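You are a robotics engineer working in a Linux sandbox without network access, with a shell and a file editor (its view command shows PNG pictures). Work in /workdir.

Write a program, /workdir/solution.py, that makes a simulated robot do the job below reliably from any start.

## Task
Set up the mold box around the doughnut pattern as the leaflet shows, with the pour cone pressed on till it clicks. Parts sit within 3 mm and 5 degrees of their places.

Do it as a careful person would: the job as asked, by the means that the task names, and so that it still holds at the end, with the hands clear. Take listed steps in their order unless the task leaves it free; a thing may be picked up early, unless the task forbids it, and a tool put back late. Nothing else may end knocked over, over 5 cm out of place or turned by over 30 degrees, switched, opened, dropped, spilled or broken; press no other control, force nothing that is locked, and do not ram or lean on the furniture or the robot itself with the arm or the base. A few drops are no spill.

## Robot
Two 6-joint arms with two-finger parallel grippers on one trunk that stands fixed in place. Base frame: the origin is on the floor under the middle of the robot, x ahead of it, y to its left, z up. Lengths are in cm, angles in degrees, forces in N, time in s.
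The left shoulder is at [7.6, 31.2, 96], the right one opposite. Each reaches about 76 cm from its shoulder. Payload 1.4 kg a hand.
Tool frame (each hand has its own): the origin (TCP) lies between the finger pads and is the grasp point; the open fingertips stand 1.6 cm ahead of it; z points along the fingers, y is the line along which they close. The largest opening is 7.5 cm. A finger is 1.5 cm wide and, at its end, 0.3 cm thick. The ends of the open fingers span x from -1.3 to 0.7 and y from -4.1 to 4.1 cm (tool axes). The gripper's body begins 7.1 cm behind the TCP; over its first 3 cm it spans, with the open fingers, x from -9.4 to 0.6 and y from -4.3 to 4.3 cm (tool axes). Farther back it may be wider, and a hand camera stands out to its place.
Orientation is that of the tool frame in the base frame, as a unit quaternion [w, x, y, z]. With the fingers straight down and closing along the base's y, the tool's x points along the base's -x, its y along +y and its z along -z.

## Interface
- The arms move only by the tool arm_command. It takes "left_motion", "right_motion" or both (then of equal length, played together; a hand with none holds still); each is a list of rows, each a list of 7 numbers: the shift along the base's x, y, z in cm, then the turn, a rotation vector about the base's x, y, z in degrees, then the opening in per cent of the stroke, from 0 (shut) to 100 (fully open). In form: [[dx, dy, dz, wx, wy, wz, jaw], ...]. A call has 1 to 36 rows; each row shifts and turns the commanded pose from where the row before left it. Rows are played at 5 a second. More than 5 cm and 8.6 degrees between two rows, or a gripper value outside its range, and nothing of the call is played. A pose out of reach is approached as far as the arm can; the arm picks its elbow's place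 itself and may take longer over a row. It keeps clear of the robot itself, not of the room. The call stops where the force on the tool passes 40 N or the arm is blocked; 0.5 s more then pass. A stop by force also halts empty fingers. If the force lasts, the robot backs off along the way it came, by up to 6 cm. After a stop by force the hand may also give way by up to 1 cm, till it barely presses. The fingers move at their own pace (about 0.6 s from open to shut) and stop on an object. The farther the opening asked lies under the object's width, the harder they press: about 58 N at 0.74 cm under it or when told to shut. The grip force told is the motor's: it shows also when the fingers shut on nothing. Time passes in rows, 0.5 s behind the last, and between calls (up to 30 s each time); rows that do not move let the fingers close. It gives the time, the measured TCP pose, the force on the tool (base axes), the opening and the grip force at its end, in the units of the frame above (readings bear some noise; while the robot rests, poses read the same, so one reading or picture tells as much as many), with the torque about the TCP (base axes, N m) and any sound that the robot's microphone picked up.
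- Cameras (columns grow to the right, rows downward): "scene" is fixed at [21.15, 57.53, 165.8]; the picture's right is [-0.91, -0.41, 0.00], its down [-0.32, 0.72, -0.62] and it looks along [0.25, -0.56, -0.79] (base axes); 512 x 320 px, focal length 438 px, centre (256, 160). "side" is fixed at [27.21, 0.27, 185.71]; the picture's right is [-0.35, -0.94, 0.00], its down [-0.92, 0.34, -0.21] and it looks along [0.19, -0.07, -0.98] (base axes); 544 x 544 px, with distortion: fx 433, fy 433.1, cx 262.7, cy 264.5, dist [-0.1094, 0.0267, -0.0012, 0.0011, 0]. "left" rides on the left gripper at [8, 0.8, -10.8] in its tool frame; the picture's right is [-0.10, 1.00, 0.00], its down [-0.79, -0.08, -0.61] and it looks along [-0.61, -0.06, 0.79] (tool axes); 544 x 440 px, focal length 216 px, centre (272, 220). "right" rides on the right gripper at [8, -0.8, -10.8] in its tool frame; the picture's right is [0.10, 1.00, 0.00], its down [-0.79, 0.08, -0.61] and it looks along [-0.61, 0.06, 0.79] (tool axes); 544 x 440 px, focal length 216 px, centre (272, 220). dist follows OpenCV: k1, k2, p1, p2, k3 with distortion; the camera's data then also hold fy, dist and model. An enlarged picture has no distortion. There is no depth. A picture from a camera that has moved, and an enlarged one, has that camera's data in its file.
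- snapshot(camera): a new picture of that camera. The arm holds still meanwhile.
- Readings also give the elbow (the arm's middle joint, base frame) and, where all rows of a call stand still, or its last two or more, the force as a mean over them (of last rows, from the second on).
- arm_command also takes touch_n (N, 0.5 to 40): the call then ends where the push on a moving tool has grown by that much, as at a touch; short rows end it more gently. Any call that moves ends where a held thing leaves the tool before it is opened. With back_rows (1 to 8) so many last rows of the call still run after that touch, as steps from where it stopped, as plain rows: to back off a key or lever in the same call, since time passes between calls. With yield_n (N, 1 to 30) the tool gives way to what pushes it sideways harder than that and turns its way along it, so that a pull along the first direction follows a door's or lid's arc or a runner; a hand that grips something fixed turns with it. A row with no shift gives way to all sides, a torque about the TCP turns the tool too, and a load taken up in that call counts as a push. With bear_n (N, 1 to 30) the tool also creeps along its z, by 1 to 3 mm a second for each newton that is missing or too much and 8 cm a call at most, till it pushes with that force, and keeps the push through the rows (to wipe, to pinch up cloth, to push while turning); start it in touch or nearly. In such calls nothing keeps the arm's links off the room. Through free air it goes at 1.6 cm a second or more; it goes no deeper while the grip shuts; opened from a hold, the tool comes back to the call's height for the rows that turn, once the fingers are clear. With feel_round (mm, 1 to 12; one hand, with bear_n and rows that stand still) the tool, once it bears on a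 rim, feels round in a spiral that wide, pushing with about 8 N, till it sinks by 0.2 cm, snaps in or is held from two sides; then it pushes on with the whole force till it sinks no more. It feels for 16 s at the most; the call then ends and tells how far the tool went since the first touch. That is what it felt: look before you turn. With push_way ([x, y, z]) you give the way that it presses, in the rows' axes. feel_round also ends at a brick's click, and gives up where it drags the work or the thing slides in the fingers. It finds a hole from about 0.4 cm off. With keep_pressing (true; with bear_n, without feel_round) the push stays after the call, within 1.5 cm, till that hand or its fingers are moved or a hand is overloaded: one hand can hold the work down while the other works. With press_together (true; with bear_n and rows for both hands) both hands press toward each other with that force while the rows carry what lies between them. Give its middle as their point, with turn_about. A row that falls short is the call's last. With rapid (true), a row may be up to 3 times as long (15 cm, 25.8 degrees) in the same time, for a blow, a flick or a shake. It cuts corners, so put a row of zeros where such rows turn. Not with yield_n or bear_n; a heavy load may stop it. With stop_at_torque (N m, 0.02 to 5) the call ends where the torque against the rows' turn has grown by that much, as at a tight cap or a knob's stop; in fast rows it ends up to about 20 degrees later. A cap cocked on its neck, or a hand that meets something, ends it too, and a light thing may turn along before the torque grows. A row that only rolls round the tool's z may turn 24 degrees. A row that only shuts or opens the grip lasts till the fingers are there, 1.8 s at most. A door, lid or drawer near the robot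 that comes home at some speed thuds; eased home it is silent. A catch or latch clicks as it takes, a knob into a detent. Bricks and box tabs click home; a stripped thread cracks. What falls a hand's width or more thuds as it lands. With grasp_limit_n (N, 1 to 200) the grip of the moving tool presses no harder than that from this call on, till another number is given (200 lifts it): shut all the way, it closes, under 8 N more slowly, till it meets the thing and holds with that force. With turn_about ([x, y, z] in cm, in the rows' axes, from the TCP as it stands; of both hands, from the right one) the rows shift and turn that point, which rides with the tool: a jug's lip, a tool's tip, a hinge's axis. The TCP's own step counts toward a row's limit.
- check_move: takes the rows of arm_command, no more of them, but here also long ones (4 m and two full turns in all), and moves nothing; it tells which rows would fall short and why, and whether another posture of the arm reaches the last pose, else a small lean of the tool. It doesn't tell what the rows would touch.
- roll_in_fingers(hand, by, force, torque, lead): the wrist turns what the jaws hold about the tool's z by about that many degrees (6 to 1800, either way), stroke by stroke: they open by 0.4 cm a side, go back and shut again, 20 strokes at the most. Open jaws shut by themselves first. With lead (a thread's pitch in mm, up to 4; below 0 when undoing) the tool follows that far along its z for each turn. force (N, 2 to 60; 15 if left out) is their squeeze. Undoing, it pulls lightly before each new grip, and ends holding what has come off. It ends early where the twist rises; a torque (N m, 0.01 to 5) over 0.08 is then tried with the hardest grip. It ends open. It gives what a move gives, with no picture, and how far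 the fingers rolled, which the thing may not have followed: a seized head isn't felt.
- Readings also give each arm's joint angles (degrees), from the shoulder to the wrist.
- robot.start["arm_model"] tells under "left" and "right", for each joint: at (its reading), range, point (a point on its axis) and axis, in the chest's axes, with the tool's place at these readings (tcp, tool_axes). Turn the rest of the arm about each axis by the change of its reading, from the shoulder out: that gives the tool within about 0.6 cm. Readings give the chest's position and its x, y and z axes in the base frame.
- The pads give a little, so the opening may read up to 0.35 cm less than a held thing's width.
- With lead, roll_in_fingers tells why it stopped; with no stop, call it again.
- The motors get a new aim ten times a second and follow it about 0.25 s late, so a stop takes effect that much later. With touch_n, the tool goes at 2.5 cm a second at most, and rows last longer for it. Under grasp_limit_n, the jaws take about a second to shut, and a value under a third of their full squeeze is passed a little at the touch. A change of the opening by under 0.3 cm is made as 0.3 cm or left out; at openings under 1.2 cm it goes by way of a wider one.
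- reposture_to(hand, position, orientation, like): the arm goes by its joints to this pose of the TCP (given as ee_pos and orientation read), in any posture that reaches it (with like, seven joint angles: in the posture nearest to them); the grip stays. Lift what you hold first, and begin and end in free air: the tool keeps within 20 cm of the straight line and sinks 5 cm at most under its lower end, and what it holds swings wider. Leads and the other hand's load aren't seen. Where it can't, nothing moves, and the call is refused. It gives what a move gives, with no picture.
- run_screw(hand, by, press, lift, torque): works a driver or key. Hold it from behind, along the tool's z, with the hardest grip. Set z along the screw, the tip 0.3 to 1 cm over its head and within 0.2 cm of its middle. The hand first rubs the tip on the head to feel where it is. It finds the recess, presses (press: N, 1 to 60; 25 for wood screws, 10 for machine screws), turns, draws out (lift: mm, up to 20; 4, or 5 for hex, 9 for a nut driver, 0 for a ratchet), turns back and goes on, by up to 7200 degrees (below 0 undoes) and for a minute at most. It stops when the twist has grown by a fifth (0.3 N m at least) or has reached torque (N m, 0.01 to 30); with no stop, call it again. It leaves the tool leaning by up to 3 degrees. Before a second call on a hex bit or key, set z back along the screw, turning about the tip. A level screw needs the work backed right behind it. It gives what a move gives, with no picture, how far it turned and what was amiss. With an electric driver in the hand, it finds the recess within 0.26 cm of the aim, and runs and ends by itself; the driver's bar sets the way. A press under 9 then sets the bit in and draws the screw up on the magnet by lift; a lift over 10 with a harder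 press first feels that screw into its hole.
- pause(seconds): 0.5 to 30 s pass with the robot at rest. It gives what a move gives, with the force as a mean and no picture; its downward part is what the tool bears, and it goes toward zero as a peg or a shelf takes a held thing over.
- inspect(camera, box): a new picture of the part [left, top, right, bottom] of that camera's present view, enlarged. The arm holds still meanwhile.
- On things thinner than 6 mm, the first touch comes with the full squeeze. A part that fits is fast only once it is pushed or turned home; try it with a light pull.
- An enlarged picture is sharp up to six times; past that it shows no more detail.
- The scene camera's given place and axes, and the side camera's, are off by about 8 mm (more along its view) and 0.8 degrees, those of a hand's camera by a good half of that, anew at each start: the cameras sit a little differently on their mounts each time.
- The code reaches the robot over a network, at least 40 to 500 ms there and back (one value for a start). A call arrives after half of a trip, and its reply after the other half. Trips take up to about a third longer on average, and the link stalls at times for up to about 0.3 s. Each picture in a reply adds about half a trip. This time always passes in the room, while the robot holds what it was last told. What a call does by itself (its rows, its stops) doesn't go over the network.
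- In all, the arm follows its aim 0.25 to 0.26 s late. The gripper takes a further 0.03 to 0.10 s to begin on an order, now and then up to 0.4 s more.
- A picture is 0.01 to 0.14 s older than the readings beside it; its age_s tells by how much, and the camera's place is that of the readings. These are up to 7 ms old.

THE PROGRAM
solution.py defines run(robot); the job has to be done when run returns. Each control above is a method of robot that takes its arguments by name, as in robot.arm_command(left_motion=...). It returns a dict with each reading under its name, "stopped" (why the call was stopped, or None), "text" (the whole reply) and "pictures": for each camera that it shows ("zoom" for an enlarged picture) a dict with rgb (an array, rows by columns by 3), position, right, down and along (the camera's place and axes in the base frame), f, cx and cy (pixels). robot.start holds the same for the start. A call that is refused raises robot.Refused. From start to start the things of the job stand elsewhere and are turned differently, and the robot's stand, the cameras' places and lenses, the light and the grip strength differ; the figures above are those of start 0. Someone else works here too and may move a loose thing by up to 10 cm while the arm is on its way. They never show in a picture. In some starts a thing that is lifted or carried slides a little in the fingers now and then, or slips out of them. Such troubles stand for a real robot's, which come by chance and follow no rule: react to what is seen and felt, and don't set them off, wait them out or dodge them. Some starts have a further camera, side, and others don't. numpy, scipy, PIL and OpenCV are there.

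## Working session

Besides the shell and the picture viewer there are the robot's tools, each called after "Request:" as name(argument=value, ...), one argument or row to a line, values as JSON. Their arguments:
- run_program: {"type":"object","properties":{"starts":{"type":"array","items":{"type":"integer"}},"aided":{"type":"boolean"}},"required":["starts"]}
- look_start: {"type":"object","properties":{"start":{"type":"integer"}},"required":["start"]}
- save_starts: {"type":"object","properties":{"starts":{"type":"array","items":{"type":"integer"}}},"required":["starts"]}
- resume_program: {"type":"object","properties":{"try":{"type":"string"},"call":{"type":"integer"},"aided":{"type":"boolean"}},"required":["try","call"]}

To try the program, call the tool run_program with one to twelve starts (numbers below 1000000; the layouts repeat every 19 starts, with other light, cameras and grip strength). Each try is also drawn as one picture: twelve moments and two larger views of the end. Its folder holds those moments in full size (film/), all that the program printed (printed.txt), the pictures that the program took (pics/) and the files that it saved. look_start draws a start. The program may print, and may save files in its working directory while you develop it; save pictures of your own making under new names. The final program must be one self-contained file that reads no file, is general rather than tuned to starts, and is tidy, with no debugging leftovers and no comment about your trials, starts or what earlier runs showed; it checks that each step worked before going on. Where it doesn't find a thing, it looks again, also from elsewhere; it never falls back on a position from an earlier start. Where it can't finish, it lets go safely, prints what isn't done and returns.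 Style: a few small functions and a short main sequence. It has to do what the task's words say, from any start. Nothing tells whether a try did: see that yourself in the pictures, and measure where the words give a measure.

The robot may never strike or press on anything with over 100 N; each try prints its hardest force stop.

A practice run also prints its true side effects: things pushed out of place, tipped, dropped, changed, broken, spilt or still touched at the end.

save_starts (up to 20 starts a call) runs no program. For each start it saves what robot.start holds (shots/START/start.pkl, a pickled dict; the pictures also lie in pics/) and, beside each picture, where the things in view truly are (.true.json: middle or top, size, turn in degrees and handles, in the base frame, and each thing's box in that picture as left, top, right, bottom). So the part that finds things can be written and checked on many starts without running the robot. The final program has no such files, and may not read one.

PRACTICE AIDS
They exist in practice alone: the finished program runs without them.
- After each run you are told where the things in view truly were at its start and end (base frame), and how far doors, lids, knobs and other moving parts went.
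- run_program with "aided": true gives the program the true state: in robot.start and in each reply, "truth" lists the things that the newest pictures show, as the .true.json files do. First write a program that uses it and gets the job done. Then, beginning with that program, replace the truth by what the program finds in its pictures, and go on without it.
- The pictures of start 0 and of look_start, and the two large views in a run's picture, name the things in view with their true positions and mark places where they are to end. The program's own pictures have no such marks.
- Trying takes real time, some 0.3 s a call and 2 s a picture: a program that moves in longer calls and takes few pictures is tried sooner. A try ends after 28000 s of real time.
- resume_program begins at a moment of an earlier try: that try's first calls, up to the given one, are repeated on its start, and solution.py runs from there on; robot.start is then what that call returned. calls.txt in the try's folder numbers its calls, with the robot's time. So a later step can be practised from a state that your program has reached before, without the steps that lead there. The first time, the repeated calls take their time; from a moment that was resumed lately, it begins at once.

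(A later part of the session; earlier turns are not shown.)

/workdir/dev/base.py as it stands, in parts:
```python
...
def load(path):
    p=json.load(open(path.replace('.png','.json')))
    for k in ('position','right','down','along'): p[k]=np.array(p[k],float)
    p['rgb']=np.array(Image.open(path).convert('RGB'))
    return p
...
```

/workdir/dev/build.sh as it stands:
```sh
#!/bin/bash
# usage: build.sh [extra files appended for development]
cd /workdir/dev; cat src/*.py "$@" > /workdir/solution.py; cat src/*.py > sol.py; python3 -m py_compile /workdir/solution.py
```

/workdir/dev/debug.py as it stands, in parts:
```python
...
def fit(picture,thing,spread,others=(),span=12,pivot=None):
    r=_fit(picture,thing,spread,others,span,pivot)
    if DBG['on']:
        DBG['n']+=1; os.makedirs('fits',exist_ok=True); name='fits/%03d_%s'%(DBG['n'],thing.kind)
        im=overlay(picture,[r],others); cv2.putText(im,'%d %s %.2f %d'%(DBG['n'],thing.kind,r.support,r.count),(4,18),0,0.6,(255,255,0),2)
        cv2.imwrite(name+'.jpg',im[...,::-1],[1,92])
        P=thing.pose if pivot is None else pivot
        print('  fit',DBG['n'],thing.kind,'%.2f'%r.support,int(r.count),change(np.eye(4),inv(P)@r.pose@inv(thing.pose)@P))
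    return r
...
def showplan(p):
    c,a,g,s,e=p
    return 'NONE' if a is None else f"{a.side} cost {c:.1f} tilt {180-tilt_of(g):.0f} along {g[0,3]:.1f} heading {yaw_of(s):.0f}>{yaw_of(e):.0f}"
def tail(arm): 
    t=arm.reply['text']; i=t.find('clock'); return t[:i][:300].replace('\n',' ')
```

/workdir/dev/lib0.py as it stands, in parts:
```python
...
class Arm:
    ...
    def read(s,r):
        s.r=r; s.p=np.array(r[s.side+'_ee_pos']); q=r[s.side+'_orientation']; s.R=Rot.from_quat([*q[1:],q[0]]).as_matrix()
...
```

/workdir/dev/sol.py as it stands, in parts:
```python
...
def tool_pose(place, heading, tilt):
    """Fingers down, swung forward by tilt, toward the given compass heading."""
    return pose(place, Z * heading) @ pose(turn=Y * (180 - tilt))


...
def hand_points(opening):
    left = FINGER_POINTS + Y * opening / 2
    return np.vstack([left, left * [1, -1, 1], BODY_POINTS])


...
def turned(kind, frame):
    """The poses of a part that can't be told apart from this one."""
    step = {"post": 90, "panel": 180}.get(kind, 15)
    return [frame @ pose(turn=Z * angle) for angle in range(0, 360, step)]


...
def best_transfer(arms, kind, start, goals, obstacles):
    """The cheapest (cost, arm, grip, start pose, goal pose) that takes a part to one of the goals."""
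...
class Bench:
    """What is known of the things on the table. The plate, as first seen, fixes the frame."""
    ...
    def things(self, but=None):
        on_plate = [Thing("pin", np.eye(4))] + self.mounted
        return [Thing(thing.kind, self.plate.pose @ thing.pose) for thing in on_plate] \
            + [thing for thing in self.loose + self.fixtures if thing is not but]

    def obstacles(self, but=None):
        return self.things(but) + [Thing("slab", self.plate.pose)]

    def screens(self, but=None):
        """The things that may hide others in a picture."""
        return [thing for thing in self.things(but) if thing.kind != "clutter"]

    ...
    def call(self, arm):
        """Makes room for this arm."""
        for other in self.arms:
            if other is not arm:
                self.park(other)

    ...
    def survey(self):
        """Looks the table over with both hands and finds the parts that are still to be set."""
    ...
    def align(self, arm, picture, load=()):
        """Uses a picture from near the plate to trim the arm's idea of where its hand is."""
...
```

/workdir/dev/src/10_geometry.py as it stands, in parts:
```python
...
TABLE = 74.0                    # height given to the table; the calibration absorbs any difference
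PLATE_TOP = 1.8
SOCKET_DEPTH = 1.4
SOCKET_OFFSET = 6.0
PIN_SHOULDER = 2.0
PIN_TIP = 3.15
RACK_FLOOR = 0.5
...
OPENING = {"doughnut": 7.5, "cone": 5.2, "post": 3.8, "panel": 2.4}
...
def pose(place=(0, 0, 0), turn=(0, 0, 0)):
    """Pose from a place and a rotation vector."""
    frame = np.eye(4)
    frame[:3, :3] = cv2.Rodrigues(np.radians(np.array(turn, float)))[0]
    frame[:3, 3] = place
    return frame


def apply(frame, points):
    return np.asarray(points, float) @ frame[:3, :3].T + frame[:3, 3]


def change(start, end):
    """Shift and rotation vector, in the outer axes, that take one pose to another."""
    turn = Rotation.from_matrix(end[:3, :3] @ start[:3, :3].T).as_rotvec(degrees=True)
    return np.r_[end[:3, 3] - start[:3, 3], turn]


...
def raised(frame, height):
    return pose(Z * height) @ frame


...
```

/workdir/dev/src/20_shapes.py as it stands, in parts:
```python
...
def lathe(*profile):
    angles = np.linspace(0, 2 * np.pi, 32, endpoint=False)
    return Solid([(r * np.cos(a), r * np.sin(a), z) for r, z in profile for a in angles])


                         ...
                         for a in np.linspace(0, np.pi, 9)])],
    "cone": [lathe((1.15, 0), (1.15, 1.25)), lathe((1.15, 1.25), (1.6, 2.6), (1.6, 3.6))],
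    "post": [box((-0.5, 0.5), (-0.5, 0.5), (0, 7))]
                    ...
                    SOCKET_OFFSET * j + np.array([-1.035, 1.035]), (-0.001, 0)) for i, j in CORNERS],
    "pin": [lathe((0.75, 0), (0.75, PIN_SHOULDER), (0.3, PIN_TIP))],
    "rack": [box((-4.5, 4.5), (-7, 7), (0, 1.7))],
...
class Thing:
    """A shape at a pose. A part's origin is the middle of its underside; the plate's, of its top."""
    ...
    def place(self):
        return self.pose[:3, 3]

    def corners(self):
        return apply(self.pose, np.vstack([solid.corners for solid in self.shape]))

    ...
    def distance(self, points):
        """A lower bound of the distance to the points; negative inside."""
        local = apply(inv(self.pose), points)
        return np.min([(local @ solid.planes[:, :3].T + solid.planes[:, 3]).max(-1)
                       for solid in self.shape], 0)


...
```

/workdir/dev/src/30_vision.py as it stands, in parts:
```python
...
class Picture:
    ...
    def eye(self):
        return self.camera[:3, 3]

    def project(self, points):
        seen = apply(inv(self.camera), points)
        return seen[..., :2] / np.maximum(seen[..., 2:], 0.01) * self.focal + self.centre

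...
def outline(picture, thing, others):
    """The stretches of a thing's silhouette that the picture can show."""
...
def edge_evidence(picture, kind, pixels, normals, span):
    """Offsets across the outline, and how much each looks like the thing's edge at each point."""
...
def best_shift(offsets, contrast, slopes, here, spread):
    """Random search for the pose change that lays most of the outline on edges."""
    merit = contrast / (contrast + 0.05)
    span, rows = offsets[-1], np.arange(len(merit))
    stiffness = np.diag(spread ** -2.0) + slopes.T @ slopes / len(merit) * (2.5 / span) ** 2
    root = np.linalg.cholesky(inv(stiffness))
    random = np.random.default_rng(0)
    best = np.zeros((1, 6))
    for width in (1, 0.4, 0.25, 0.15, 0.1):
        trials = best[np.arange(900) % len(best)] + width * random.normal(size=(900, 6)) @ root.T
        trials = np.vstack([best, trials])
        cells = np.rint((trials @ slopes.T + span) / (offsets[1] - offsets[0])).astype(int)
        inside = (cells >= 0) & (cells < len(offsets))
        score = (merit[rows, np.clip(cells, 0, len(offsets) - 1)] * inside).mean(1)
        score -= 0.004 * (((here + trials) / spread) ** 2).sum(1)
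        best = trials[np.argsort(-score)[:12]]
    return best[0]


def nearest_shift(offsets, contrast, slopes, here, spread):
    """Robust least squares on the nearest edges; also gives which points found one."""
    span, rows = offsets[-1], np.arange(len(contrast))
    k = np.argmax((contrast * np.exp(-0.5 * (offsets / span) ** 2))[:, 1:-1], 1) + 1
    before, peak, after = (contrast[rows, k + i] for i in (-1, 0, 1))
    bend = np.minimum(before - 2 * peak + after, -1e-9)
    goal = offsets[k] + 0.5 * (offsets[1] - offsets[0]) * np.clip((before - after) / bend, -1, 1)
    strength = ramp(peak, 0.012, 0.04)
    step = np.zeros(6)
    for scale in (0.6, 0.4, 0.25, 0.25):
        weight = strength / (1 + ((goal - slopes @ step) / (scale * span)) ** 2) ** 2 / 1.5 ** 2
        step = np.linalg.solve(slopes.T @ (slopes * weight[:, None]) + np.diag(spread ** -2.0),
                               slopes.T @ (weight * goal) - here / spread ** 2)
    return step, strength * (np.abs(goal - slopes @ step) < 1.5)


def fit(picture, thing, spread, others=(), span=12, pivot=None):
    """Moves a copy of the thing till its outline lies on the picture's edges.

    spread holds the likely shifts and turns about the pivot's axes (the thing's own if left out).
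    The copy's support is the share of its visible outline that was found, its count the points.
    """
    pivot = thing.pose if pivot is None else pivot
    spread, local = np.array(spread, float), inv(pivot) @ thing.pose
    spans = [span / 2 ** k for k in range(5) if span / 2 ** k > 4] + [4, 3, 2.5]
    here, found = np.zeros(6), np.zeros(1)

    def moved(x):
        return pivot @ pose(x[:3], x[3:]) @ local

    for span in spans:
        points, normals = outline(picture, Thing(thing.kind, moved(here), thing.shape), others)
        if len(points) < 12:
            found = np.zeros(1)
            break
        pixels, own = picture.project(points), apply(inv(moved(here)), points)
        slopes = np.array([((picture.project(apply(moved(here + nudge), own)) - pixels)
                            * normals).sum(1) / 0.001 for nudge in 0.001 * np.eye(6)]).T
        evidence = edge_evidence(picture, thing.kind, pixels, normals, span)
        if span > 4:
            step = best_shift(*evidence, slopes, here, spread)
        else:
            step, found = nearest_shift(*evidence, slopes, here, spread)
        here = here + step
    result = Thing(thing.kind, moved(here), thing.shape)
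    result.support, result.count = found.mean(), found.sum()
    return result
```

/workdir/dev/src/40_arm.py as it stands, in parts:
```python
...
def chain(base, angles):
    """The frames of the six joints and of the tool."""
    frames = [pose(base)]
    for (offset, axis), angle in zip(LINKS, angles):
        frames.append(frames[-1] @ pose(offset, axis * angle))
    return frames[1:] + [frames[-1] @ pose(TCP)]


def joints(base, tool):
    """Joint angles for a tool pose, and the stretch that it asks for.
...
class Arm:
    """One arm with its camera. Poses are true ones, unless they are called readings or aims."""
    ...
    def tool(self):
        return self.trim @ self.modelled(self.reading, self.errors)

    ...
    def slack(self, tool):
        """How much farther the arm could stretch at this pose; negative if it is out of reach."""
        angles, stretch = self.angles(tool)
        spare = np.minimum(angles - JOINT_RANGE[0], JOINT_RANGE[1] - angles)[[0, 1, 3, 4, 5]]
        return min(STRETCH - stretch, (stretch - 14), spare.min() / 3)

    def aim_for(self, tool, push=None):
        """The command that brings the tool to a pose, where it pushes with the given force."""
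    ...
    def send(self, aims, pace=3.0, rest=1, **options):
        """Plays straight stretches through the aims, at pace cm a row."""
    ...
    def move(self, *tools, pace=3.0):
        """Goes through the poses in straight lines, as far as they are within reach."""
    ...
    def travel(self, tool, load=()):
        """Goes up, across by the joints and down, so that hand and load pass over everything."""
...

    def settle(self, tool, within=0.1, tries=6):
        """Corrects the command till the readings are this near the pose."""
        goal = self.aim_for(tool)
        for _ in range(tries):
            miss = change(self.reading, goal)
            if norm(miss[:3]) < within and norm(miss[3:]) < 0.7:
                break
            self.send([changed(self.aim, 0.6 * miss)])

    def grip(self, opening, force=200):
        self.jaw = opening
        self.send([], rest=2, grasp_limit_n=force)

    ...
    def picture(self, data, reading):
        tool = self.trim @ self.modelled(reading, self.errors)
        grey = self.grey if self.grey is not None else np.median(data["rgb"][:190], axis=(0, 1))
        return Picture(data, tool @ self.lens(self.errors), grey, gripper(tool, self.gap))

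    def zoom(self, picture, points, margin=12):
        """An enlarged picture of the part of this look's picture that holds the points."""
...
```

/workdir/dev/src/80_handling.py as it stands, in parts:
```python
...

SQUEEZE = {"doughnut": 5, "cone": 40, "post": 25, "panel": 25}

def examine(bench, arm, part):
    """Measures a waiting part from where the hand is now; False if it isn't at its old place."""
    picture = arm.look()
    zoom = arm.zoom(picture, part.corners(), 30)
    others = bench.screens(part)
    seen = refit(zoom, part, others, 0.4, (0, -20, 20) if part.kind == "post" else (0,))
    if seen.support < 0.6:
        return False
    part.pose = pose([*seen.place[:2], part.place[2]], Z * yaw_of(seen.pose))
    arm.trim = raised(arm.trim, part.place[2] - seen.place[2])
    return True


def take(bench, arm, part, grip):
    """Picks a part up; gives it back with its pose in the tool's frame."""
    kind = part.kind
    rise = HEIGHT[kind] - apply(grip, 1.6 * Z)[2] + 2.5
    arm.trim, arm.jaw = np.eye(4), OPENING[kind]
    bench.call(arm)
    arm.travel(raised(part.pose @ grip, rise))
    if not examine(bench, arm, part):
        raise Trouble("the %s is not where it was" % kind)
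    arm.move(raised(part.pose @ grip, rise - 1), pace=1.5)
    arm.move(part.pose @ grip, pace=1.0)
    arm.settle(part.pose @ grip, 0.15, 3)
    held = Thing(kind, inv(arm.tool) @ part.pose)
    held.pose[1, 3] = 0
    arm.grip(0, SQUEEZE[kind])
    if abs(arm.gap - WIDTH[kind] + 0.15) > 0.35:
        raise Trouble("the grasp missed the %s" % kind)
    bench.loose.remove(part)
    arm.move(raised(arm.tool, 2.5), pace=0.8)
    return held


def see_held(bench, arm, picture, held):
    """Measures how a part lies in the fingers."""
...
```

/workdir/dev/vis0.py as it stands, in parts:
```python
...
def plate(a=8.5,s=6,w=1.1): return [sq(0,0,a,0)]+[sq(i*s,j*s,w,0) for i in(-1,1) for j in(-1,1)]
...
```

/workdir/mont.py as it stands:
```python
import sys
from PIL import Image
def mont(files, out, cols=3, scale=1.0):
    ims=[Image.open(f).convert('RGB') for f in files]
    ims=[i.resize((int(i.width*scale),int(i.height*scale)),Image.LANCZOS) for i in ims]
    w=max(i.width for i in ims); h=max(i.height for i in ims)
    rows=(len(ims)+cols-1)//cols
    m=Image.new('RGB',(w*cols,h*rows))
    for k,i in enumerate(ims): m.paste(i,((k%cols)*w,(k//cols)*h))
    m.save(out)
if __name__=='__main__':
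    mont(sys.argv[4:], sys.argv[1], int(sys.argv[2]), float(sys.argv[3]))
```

View /workdir/pics/a.png

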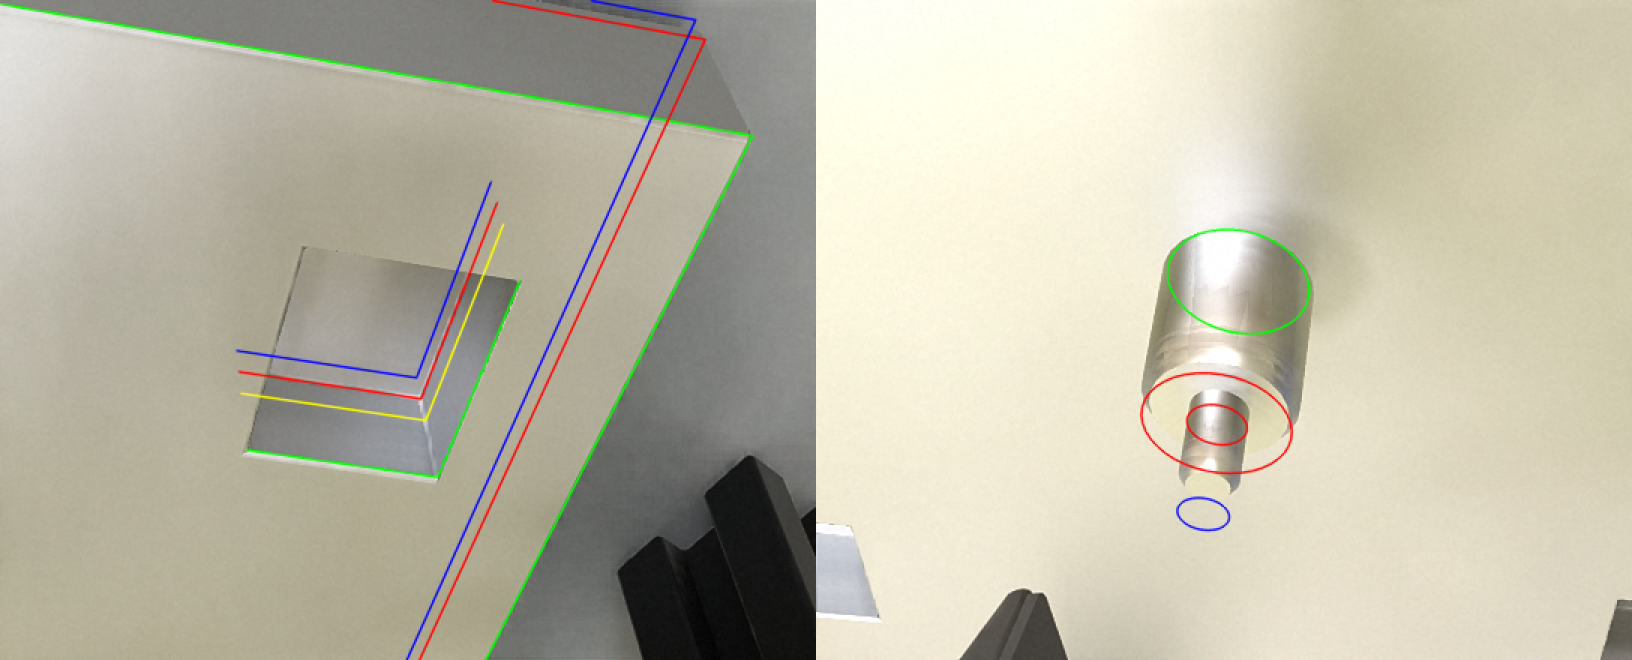

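```bash
cd /workdir/dev; python3 - <<'E'
s=open('src/10_geometry.py').read()
s=s.replace("PLATE_TOP = 1.8","PLATE_TOP = 2.2").replace("PIN_SHOULDER = 2.0","PIN_SHOULDER = 1.8").replace("PIN_TIP = 3.15","PIN_TIP = 2.75")
open('src/10_geometry.py','w').write(s)
s=open('src/20_shapes.py').read()
s=s.replace("lathe((0.75, 0), (0.75, PIN_SHOULDER), (0.3, PIN_TIP))","lathe((0.8, 0), (0.8, PIN_SHOULDER), (0.3, PIN_TIP))")
open('src/20_shapes.py','w').write(s)
s=open('src/30_vision.py').read()
s=s.replace("best = np.zeros((1, 6))","best = np.zeros((1, 7))").replace("size=(900, 6)","size=(900, 7)").replace("step = np.zeros(6)","step = np.zeros(7)")
old=s[s.index("def fit("):]
new='''def fit(picture, thing, spread, others=(), span=12, pivot=None):
    """Moves a copy of the thing till its outline lies on the picture's edges.

    spread holds the likely shifts and turns about the pivot's axes (the thing's own if left out).
    The outline may also swell or shrink a little, as blur and glare make it do.
    The copy's support is the share of its visible outline that was found, its count the points.
    """
    pivot = thing.pose if pivot is None else pivot
    spread, local = np.r_[spread, 1.5], inv(pivot) @ thing.pose
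    spans = [span / 2 ** k for k in range(5) if span / 2 ** k > 4] + [4, 3, 2.5]
    here, found = np.zeros(7), np.zeros(1)

    def moved(x):
        return pivot @ pose(x[:3], x[3:6]) @ local

    for span in spans:
        points, normals = outline(picture, Thing(thing.kind, moved(here), thing.shape), others)
        if len(points) < 12:
            found = np.zeros(1)
            break
        pixels, own = picture.project(points), apply(inv(moved(here)), points)
        slopes = np.array([((picture.project(apply(moved(here + nudge), own)) - pixels)
                            * normals).sum(1) / 0.001 for nudge in 0.001 * np.eye(7)]).T
        slopes[:, 6] = 1
        evidence = edge_evidence(picture, thing.kind, pixels + here[6] * normals, normals, span)
        if span > 4:
            step = best_shift(*evidence, slopes, here, spread)
        else:
            step, found = nearest_shift(*evidence, slopes, here, spread)
        here = here + step
    result = Thing(thing.kind, moved(here), thing.shape)
    result.support, result.count, result.swell = found.mean(), found.sum(), here[6]
    return result


'''
s=s.replace(old,new)
s=s.replace("** 2) ** 2 / 1.5 ** 2\n","** 2) ** 2\n        weight *= min(0.5, 25 / len(weight))\n")
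open('src/30_vision.py','w').write(s)
s=open('src/80_handling.py').read()
s=s.replace("    arm.trim = raised(arm.trim, part.place[2] - seen.place[2])\n","")
s=s.replace("arm.settle(part.pose @ grip, 0.15, 3)","arm.settle(part.pose @ grip)")
open('src/80_handling.py','w').write(s)
s=open('src/40_arm.py').read()
old=s[s.index("    def settle("):s.index("    def grip(")]
new='''    def shiver(self, aim, size=0.5, rows=12):
        """Aims that shake every joint, less and less, so that friction can't hold it off its aim."""
        angles, swing = joints(self.base, aim)[0], size * np.array([0.5, 0.5, 0.7, 1, 1, 1.5])
        return [chain(self.base, angles + swing * (-1) ** k * (1 - k / rows))[-1]
                for k in range(rows + 1)]

    def settle(self, tool):
        self.send(self.shiver(self.aim_for(tool)))

'''
s=s.replace(old,new); open('src/40_arm.py','w').write(s)
s=open('debug.py').read()
s=s.replace("int(r.count),change","int(r.count),'sw %.1f'%r.swell,change"); open('debug.py','w').write(s)
E
cat > m1.py <<'E'
def look(b,arm,held):
    p=arm.look(); b.align(arm,p,[Thing(held.kind,arm.tool@held.pose)]); see_held(b,arm,p,held)
def fetch(b,kind,goals,pick=None):
    for tries in range(3):
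        plans=[(best_transfer(b.arms,kind,t.pose,goals,b.obstacles(t)),t) for t in b.loose if t.kind==kind]
        plan,part=min(plans,key=lambda x:x[0][0]); print(kind,showplan(plan))
        _,arm,grip,part.pose,goal=plan
        try: return arm,take(b,arm,part,grip),goal
        except Trouble as e:
            print(e); arm.grip(OPENING[kind]); b.survey(); b.loose=[t for t in b.loose if b.obstacles()[-1].distance(t.place[None])[0]>0.5]
def run(robot):
    b=Bench(robot); b.survey()
    print([(t.kind,t.place[:2].round(1).tolist()) for t in b.loose],len(b.fixtures),b.plate.place)
    for kind,z in (('doughnut',0),('cone',1.8)):
        arm,held,goal=fetch(b,kind,turned(kind,raised(b.plate.pose,z))); print('gap',arm.gap,tail(arm))
        arm.travel(raised(goal,4-z)@inv(held.pose),[held]); look(b,arm,held)
        T=raised(goal,3.1-z)@inv(held.pose); arm.move(T); arm.settle(T); print(change(T,arm.tool))
        look(b,arm,held); print(change(goal,arm.tool@held.pose))
        T=raised(goal,3.0-z)@inv(held.pose); arm.settle(T); print(change(T,arm.tool))
        if kind=='cone':
            for h in (1.0,.8,.6,.4,.2,0):
                arm.send(arm.shiver(arm.aim_for(raised(goal,h)@inv(held.pose)),.3,6)); print(h,change(goal,arm.tool@held.pose),arm.force,tail(arm))
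            look(b,arm,held); print(change(goal,arm.tool@held.pose))
            for F in (5,10,15,20,25,30):
                arm.send([arm.aim_for(goal@inv(held.pose),-Z*F)],pace=.5); print(F,change(goal,arm.tool@held.pose),arm.force,tail(arm))
            arm.send([arm.aim_for(goal@inv(held.pose))],pace=.5)
        else:
            T=raised(goal,0.1)@inv(held.pose); arm.move(T,pace=.5); print(change(goal,arm.tool@held.pose),arm.force,tail(arm))
        look(b,arm,held); print(change(goal,arm.tool@held.pose))
        arm.send([arm.reading]); arm.grip(OPENING[kind]); arm.move(raised(arm.tool,6)); b.mounted.append(Thing(kind,inv(b.plate.pose)@goal))
        p=arm.look(); b.align(arm,p); t=b.things()[len(b.mounted)]; fit(arm.zoom(p,t.corners()),t,[.1,.1,.3,1,1,1],p.hand)
E
./build.sh debug.py m1.py
```

```text
(no output)
```

Request:
run_program(
  starts=[0],
)

```text
start 0: the program ran to its end; ended at 167 s after 90 calls; force stops 4, the hardest at 44 N; side effects: none; picture: runs/009_start0/film.png
truly, at the start (base frame, cm): doughnut pattern middle [42.8, -25.4, 74.9], turned 26.0 degrees; corner post middle [49.6, 17.4, 77.5], turned -23.0 degrees; corner post middle [66.3, 2.7, 77.5], turned -17.0 degrees; corner post middle [55.7, -13.7, 77.5], turned 31.0 degrees; corner post middle [45.2, -13.8, 77.5], turned -169.0 degrees; mold panel middle [59.6, 33.8, 77.3], turned -23.0 degrees; mold panel middle [58.2, 30.5, 77.3], turned -23.0 degrees; mold panel middle [56.8, 27.2, 77.3], turned -23.0 degrees; mold panel middle [55.4, 23.9, 77.3], turned -23.0 degrees; pour cone middle [46.2, -7.9, 75.8], turned 124.0 degrees; letter c block middle [41.8, -43.5, 75.6], turned -90.0 degrees; letter a block middle [41.8, -36.0, 75.6], turned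 -90.0 degrees; display sign middle [49.8, 61.2, 83.5], turned 180.0 degrees; letter t block middle [50.3, -43.5, 75.6], turned -90.0 degrees; letter m block middle [50.3, -36.0, 75.6], turned -90.0 degrees; tube lid middle [40.8, 71.0, 74.7], turned 180.0 degrees
truly, at the end (base frame, cm): doughnut pattern middle [52.8, 5.3, 77.1], turned 44.0 degrees; corner post middle [49.6, 17.4, 77.5], turned -23.0 degrees; corner post middle [66.3, 2.7, 77.5], turned -17.0 degrees; corner post middle [55.7, -13.7, 77.5], turned 31.0 degrees; corner post middle [45.2, -13.8, 77.5], turned -169.0 degrees; mold panel middle [59.6, 33.8, 77.3], turned -23.0 degrees; mold panel middle [58.2, 30.5, 77.3], turned -23.0 degrees; mold panel middle [56.8, 27.2, 77.3], turned -23.0 degrees; mold panel middle [55.4, 23.9, 77.3], turned -23.0 degrees; pour cone middle [52.8, 5.5, 79.8], turned 141.0 degrees; mold base middle [52.8, 5.5, 76.5], turned -90.0 degrees; slotted block middle [57.5, 28.9, 74.8], turned -113.0 degrees; leaflet middle [83.7, 6.5, 87.3], turned -91.0 degrees; letter c block middle [41.8, -43.5, 75.6], turned -90.0 degrees; letter a block middle [41.8, -36.0, 75.6], turned -90.0 degrees; letter t block middle [50.3, -43.5, 75.6], turned -90.0 degrees
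04]
gap 5.39 
  fit 2 plate 0.97 281 sw -0.2 [-0.2   0.03  0.19 -0.27 -0.6   0.34]
  fit 3 doughnut 0.88 246 sw 0.4 [ 0.14 -0.    0.03  0.04 -2.   -0.01]
[ 0.07  0.02  0.06 -0.01 -0.11  0.12]
  fit 4 plate 0.98 292 sw -0.1 [ 0.    0.07  0.01 -0.19 -0.31 -0.04]
  fit 5 doughnut 0.82 231 sw 0.1 [ 0.01 -0.   -0.01  0.06  0.43 -0.04]
[ 0.07 -0.04  3.17 -0.53  0.43 -0.1 ]
[-0.1  -0.13 -0.26 -0.33  0.23  0.18]
[-0.32 -0.21  0.2  -0.67  0.73  0.37] [2.3 2.1 5.1] 
  fit 6 plate 0.90 372 sw -0.1 [ 0.08  0.03 -0.02 -0.04 -0.1  -0.06]
  fit 7 doughnut 0.50 140 sw 0.5 [ 0.02 -0.   -0.1  -0.07 -1.17  0.04]
[-0.24 -0.18  0.24 -0.72  0.86  0.17]
  fit 8 plate 1.00 310 sw -0.1 [-0.16  0.04 -0.02 -0.06 -0.11  0.  ]
  fit 9 doughnut 0.60 208 sw 2.6 [-0.13 -0.    0.34  0.01 -0.34 -0.01]
cone left cost 0.4 tilt 25 along -0.3 heading -45>-27
  fit 10 cone 0.88 177 sw 1.1 [ 0.87 -0.7   0.16  0.07  0.   -0.11]
gap 3.05 
  fit 11 plate 0.98 286 sw -0.0 [-0.34 -0.2   0.01  0.18 -0.16  0.01]
  fit 12 cone 0.75 145 sw 0.9 [ 0.06 -0.04 -0.26  0.08 -0.4  -0.02]
[-0.05 -0.01 -0.03  0.05  0.32  0.08]
  fit 13 plate 0.99 301 sw -0.0 [-0.04 -0.02 -0.02  0.03 -0.03  0.01]
  fit 14 cone 0.74 143 sw 0.1 [ 0.05  0.01 -0.08  0.01  0.07 -0.01]
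[-0.2   0.03  1.29 -0.03  0.46  0.1 ]
[-0.05  0.06 -0.1   0.07  0.16 -0.01]
1.0 [-0.09  0.05  0.99 -0.01  0.17 -0.15] [0.9 0.2 0.4] 
0.8 [ 0.08 -0.04  0.72 -0.13 -0.26 -0.01] [ 3.9 -2.3  0.4] 
0.6 [ 0.06 -0.06  0.72 -0.1  -0.27 -0.12] [-3.5  1.5  0. ] 
0.4 [ 0.11 -0.    0.49 -0.08 -0.04 -0.02] [-1.6  1.1 -0.7] 
0.2 [ 0.12 -0.03  0.11 -0.15 -0.37 -0.  ] [ 3.8 -1.8 -0.5] 
0 [ 0.08 -0.1   0.05 -0.08 -0.3  -0.25] [ 3.8 -2.3  2.1] 
  fit 15 plate 0.97 312 sw -0.0 [ 0.01 -0.08 -0.01  0.07  0.02  0.05]
  fit 16 cone 0.56 105 sw -0.1 [-0.01  0.   -0.01 -0.02 -0.53  0.  ]
[ 0.08 -0.05  0.07 -0.37 -0.76 -0.06]
5 [ 0.04  0.1  -0.46  0.15  0.18 -0.13] [-4.5  2.3 19.8] 
10 [-0.43  0.39 -1.42  0.56  1.17  0.02] [-2.6  1.2 35.4] 
15 [ 0.15  0.03 -0.55  0.08 -0.18 -0.13] [-5.8  3.1 12.6] 
20 [ 0.31  0.07 -1.22 -0.15 -0.47  0.08] [-4.4  3.1 12.1] 
25 [ 0.32  0.06 -1.46 -0.24 -0.8   0.21] [-2.   0.6 16.4] 
30 [ 0.35  0.06 -1.46 -0.37 -1.02  0.06] [-2.2  2.2 15.8] 
  fit 17 plate 0.98 335 sw -0.0 [-0.01  0.04 -0.05 -0.03  0.03  0.  ]
  fit 18 cone 0.13 23 sw -0.8 [-0.09 -0.04 -0.04  0.09 -0.3  -0.04]
[ 0.25 -0.12 -1.17 -0.23 -0.4   0.02]
  fit 19 plate 1.00 300 sw 0.0 [-0.02 -0.08 -0.02 -0.02 -0.04  0.09]
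  fit 20 cone 0.74 212 sw -0.2 [-0.   -0.02  0.   -0.74 -0.05  0.03]
```

```bash
cd /workdir; cat runs/009_start0/calls.txt | sed -n '72,90p' | cut -c1-250; python3 mont.py pics/a.png 4 0.8 runs/009_start0/fits/{007,009,010,012,014,016,018,020}*.jpg; grep -rn -i "click" runs/009_start0/*.txt | head
```

```text
72 140.0 s arm_command
73 142.3 s arm_command
74 144.6 s arm_command
75 144.7 s snapshot
76 145.0 s inspect
77 147.3 s arm_command
78 149.3 s arm_command
79 150.7 s arm_command
80 153.9 s arm_command
81 157.0 s arm_command
82 160.1 s arm_command
83 161.8 s arm_command
84 161.9 s snapshot
85 162.2 s inspect
86 163.4 s arm_command
87 164.7 s arm_command
88 166.2 s arm_command
89 166.3 s snapshot
90 166.7 s inspect
```

View /workdir/pics/a.png

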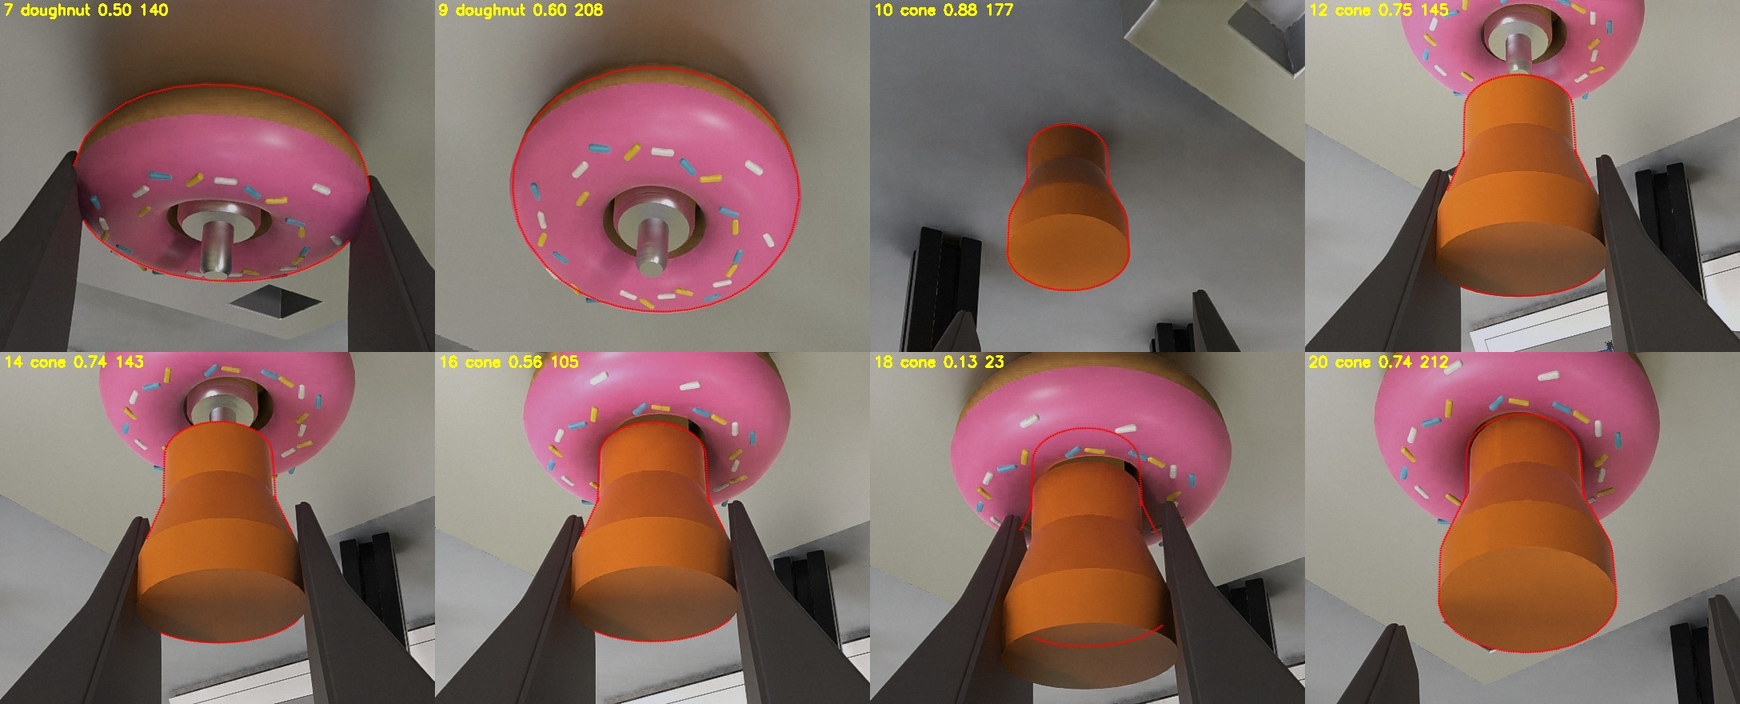

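```bash
cd /workdir/dev; python3 - <<'E'
s=open('src/20_shapes.py').read()
s=s.replace("[lathe((1.15, 0), (1.15, 1.25)), lathe((1.15, 1.25), (1.6, 2.6), (1.6, 3.6))]","[lathe((1.1, 0), (1.1, 1.3)), lathe((1.1, 1.3), (1.6, 2.5), (1.6, 3.6))]")
open('src/20_shapes.py','w').write(s)
E
cat >> debug.py <<'E'
class Proxy:
    def __init__(s,r,n=0): s.r=r; s.n=n; s.start=r.start; s.Refused=r.Refused; s.log=open('replies.txt','w')
    def __getattr__(s,k):
        def f(**a):
            s.n+=1; x=getattr(s.r,k)(**a)
            if k not in('snapshot','inspect'): s.log.write(f'--- {s.n} {k}\n'+x['text']+'\n'); s.log.flush()
            return x
        return f
def checkpoint(b,name,**extra):
    T=lambda L:[(t.kind,t.pose) for t in L]
    d=dict(plate=b.plate.pose,loose=T(b.loose),mounted=T(b.mounted),fixtures=T(b.fixtures),extra=extra,n=b.arms[0].robot.n,
           arms=[{k:v for k,v in a.__dict__.items() if k not in('robot','reply')} for a in b.arms])
    pickle.dump(d,open(f'ck_{name}.pkl','wb')); print('CHECKPOINT',name,'call',d['n'])
def restore(robot,blob):
    import base64; d=pickle.loads(base64.b64decode(blob)); b=Bench.__new__(Bench); robot.n=d['n']
    b.plate=Thing('plate',d['plate']); b.arms=[]
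    for k in('loose','mounted','fixtures'): setattr(b,k,[Thing(*t) for t in d[k]])
    for f in d['arms']:
        a=Arm.__new__(Arm); a.__dict__.update(f); a.robot=robot; b.arms.append(a)
    return b,d['extra']
def tail(arm):
    return ' '.join(l for l in arm.reply['text'].split('\n') if not l.startswith(('left_','right_','chest','clock')))[:200]
E
cat > ck.sh <<'E'
#!/bin/bash
# usage: ck.sh runfolder name -> blob.py
echo "BLOB='$(base64 -w0 /workdir/runs/$1/ck_$2.pkl)'" > /workdir/dev/blob.py
python3 -c "import pickle;print('call',pickle.load(open('/workdir/runs/$1/ck_$2.pkl','rb'))['n'])"
E
chmod +x ck.sh
cat > m2.py <<'E'
def look(b,arm,held):
    p=arm.look(); b.align(arm,p,[Thing(held.kind,arm.tool@held.pose)]); see_held(b,arm,p,held)
def fetch(b,kind,goals,pick=None):
    for tries in range(3):
        plans=[(best_transfer(b.arms,kind,t.pose,goals,b.obstacles(t)),t) for t in b.loose if t.kind==kind]
        plan,part=min(plans,key=lambda x:x[0][0]); print(kind,showplan(plan))
        _,arm,grip,part.pose,goal=plan
        try: return arm,take(b,arm,part,grip),goal
        except Trouble as e:
            print(e); arm.grip(OPENING[kind]); b.survey(); b.loose=[t for t in b.loose if b.obstacles()[-1].distance(t.place[None]*[1,1,0]+Z*75)[0]>0.5]
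def off(goal,arm,held): return change(goal,arm.tool@held.pose)
E
cat > m1.py <<'E'
def run(robot):
    robot=Proxy(robot); b=Bench(robot); b.survey(); checkpoint(b,'survey')
    for kind,z in (('doughnut',0),('cone',1.8)):
        arm,held,goal=fetch(b,kind,turned(kind,raised(b.plate.pose,z)))
        arm.travel(raised(goal,4-z)@inv(held.pose),[held]); look(b,arm,held)
        T=raised(goal,3.2-z)@inv(held.pose); arm.move(T); arm.settle(T); look(b,arm,held); print(off(goal,arm,held))
        if kind=='cone':
            checkpoint(b,'cone',arm=b.arms.index(arm),held=held.pose,goal=goal)
            for h in (1.0,.7,.4,.2,0,-.15,-.3,-.45,-.6):
                arm.send(arm.shiver(arm.aim_for(raised(goal,h)@inv(held.pose)),.3,6)); print(h,off(goal,arm,held),arm.force,tail(arm))
                if h<.3: look(b,arm,held); print('    ',off(goal,arm,held))
        else:
            T=raised(goal,0.2)@inv(held.pose); arm.move(T,pace=.5); print(off(goal,arm,held),arm.force,tail(arm))
        arm.send([arm.reading]); arm.grip(OPENING[kind]); arm.move(raised(arm.tool,6)); b.mounted.append(Thing(kind,inv(b.plate.pose)@goal))
    checkpoint(b,'posts')
    arm,held,goal=fetch(b,'post',turned('post',b.plate.pose@pose([6,-6,-1.4])))
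    arm.travel(raised(goal,3.4)@inv(held.pose),[held]); look(b,arm,held)
    T=raised(goal,2.2)@inv(held.pose); arm.move(T); arm.settle(T); look(b,arm,held); print(off(goal,arm,held))
    checkpoint(b,'post',arm=b.arms.index(arm),held=held.pose,goal=goal)
E
./build.sh debug.py m2.py m1.py
```

```text
(no output)
```

Request:
run_program(
  starts=[0],
)

```text
start 0: the program crashed; ended at 247 s after 117 calls; force stops 0; side effects: none; picture: runs/010_start0/film.png
truly, at the start (base frame, cm): doughnut pattern middle [42.8, -25.4, 74.9], turned 26.0 degrees; corner post middle [49.6, 17.4, 77.5], turned -23.0 degrees; corner post middle [66.3, 2.7, 77.5], turned -17.0 degrees; corner post middle [55.7, -13.7, 77.5], turned 31.0 degrees; corner post middle [45.2, -13.8, 77.5], turned -169.0 degrees; mold panel middle [59.6, 33.8, 77.3], turned -23.0 degrees; mold panel middle [58.2, 30.5, 77.3], turned -23.0 degrees; mold panel middle [56.8, 27.2, 77.3], turned -23.0 degrees; mold panel middle [55.4, 23.9, 77.3], turned -23.0 degrees; pour cone middle [46.2, -7.9, 75.8], turned 124.0 degrees; letter c block middle [41.8, -43.5, 75.6], turned -90.0 degrees; letter a block middle [41.8, -36.0, 75.6], turned -90.0 degrees; display sign middle [49.8, 61.2, 83.5], turned 180.0 degrees; letter t block middle [50.3, -43.5, 75.6], turned -90.0 degrees; letter m block middle [50.3, -36.0, 75.6], turned -90.0 degrees; tube lid middle [40.8, 71.0, 74.7], turned 180.0 degrees
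truly, at the end (base frame, cm): doughnut pattern middle [41.1, -30.8, 74.9], turned 23.0 degrees; corner post middle [49.6, 17.4, 77.5], turned -23.0 degrees; corner post middle [66.3, 2.7, 77.5], turned -17.0 degrees; corner post middle [55.7, -13.7, 77.5], turned 31.0 degrees; corner post middle [45.2, -13.8, 77.5], turned -169.0 degrees; mold panel middle [59.6, 33.8, 77.3], turned -23.0 degrees; mold panel middle [58.2, 30.5, 77.3], turned -23.0 degrees; mold panel middle [56.8, 27.2, 77.3], turned -23.0 degrees; mold panel middle [55.4, 23.9, 77.3], turned -23.0 degrees; pour cone middle [46.2, -7.9, 75.8], turned 124.0 degrees; letter a block middle [41.8, -36.0, 75.6], turned -90.0 degrees; letter m block middle [50.3, -36.0, 75.6], turned -90.0 degrees; display sign middle [49.8, 61.2, 83.5], turned 180.0 degrees; letter c block middle [41.8, -43.5, 75.6], turned -90.0 degrees; letter t block middle [50.3, -43.5, 75.6], turned -90.0 degrees; sign rest middle [49.8, 61.5, 75.0], turned -90.0 degrees
CHECKPOINT survey call 27
doughnut right cost 2.7 tilt 30 along -0.6 heading 15>33
  fit 1 doughnut 0.00 0 sw 0.0 [-0.  0.  0.  0.  0. -0.]
the doughnut is not where it was
doughnut right cost 3.0 tilt 30 along -0.6 heading -45>33
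  fit 2 doughnut 0.55 154 sw -0.7 [-0.78 -0.48 -0.15 -0.05 -0.14 -0.17]
the doughnut is not where it was
doughnut right cost 3.0 tilt 30 along -0.6 heading -45>33
  fit 3 doughnut 0.54 151 sw -0.4 [-0.75 -0.5  -0.12 -0.01 -0.14 -0.15]
the doughnut is not where it was
Traceback (most recent call last):
  File "solution.py", line 970, in run
    arm,held,goal=fetch(b,kind,turned(kind,raised(b.plate.pose,z)))
    ^^^^^^^^^^^^^
TypeError: cannot unpack non-iterable NoneType object
```

```bash
cd /workdir; cut -c1-260 runs/010_start0/printed.txt | head -40; grep -i -B14 -A3 "click" runs/010_start0/replies.txt | cut -c1-200 | head -40
```

```text
CHECKPOINT survey call 27
doughnut right cost 2.7 tilt 30 along -0.6 heading 15>33
  fit 1 doughnut 0.00 0 sw 0.0 [-0.  0.  0.  0.  0. -0.]
the doughnut is not where it was
doughnut right cost 3.0 tilt 30 along -0.6 heading -45>33
  fit 2 doughnut 0.55 154 sw -0.7 [-0.78 -0.48 -0.15 -0.05 -0.14 -0.17]
the doughnut is not where it was
doughnut right cost 3.0 tilt 30 along -0.6 heading -45>33
  fit 3 doughnut 0.54 151 sw -0.4 [-0.75 -0.5  -0.12 -0.01 -0.14 -0.15]
the doughnut is not where it was
Traceback (most recent call last):
  File "solution.py", line 970, in run
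    arm,held,goal=fetch(b,kind,turned(kind,raised(b.plate.pose,z)))
    ^^^^^^^^^^^^^
TypeError: cannot unpack non-iterable NoneType object
```

```bash
cd /workdir; python3 mont.py pics/a.png 3 0.9 runs/010_start0/fits/00{1,2}*.jpg $(ls runs/010_start0/pics/*right.png | tail -1)
```

```text
(no output)
```

View /workdir/pics/a.png

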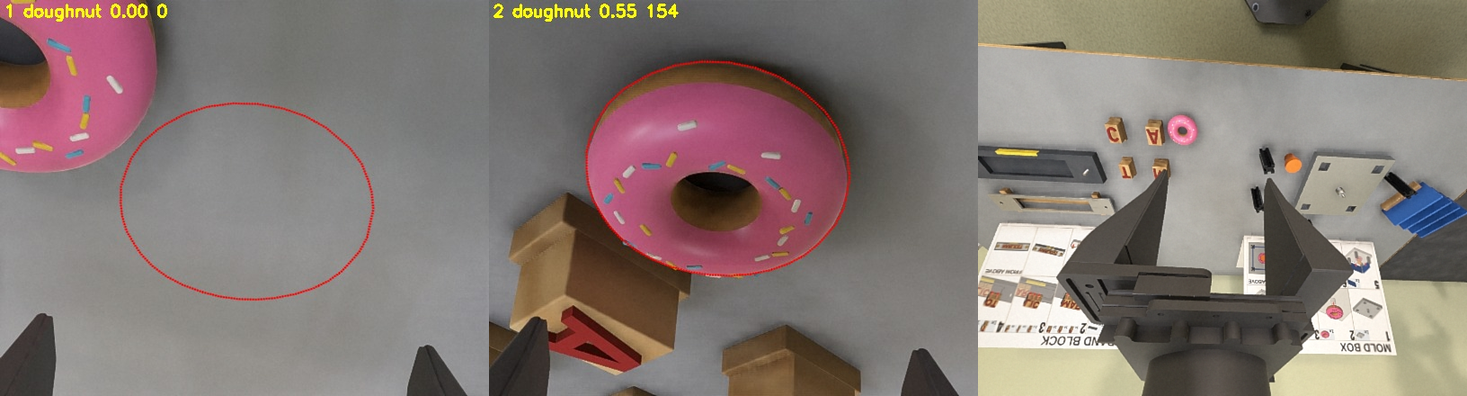

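```bash
cd /workdir/dev; cat > m3.py <<'E'
def run(robot):
    robot=Proxy(robot); b=Bench(robot); b.survey(); rng=np.random.default_rng(1); DBG['on']=False; out={}
    for arm in b.arms[::-1]:
        b.call(arm); n0=len(arm.sightings); S=list(arm.sightings); k=0
        while k<14:
            T=tool_pose(b.plate.place+[rng.uniform(-9,6),rng.uniform(-9,9),rng.uniform(9,14)],rng.uniform(-90,90),rng.uniform(10,55))
            arm.trim=np.eye(4)
            if arm.slack(T)<1 or apply(T,hand_points(7.5))[:,2].min()<83.3: continue
            k+=1; arm.travel(T); arm.settle(T); p=arm.look()
            f=fit(p,b.plate,[.5]*3+[1.5]*3,p.hand+b.screens(),span=20,pivot=arm.tool)
            if f.support>.85 and f.count>120: S.append((arm.reading,b.plate.pose@inv(f.pose)@p.camera))
        out[arm.side]=dict(n0=n0,S=S,tcp=arm.tcp_seen,mount=arm.mount,base=arm.base,errors=arm.errors)
    pickle.dump(out,open('sight.pkl','wb'))
E
./build.sh debug.py m3.py
```

```text
(no output)
```

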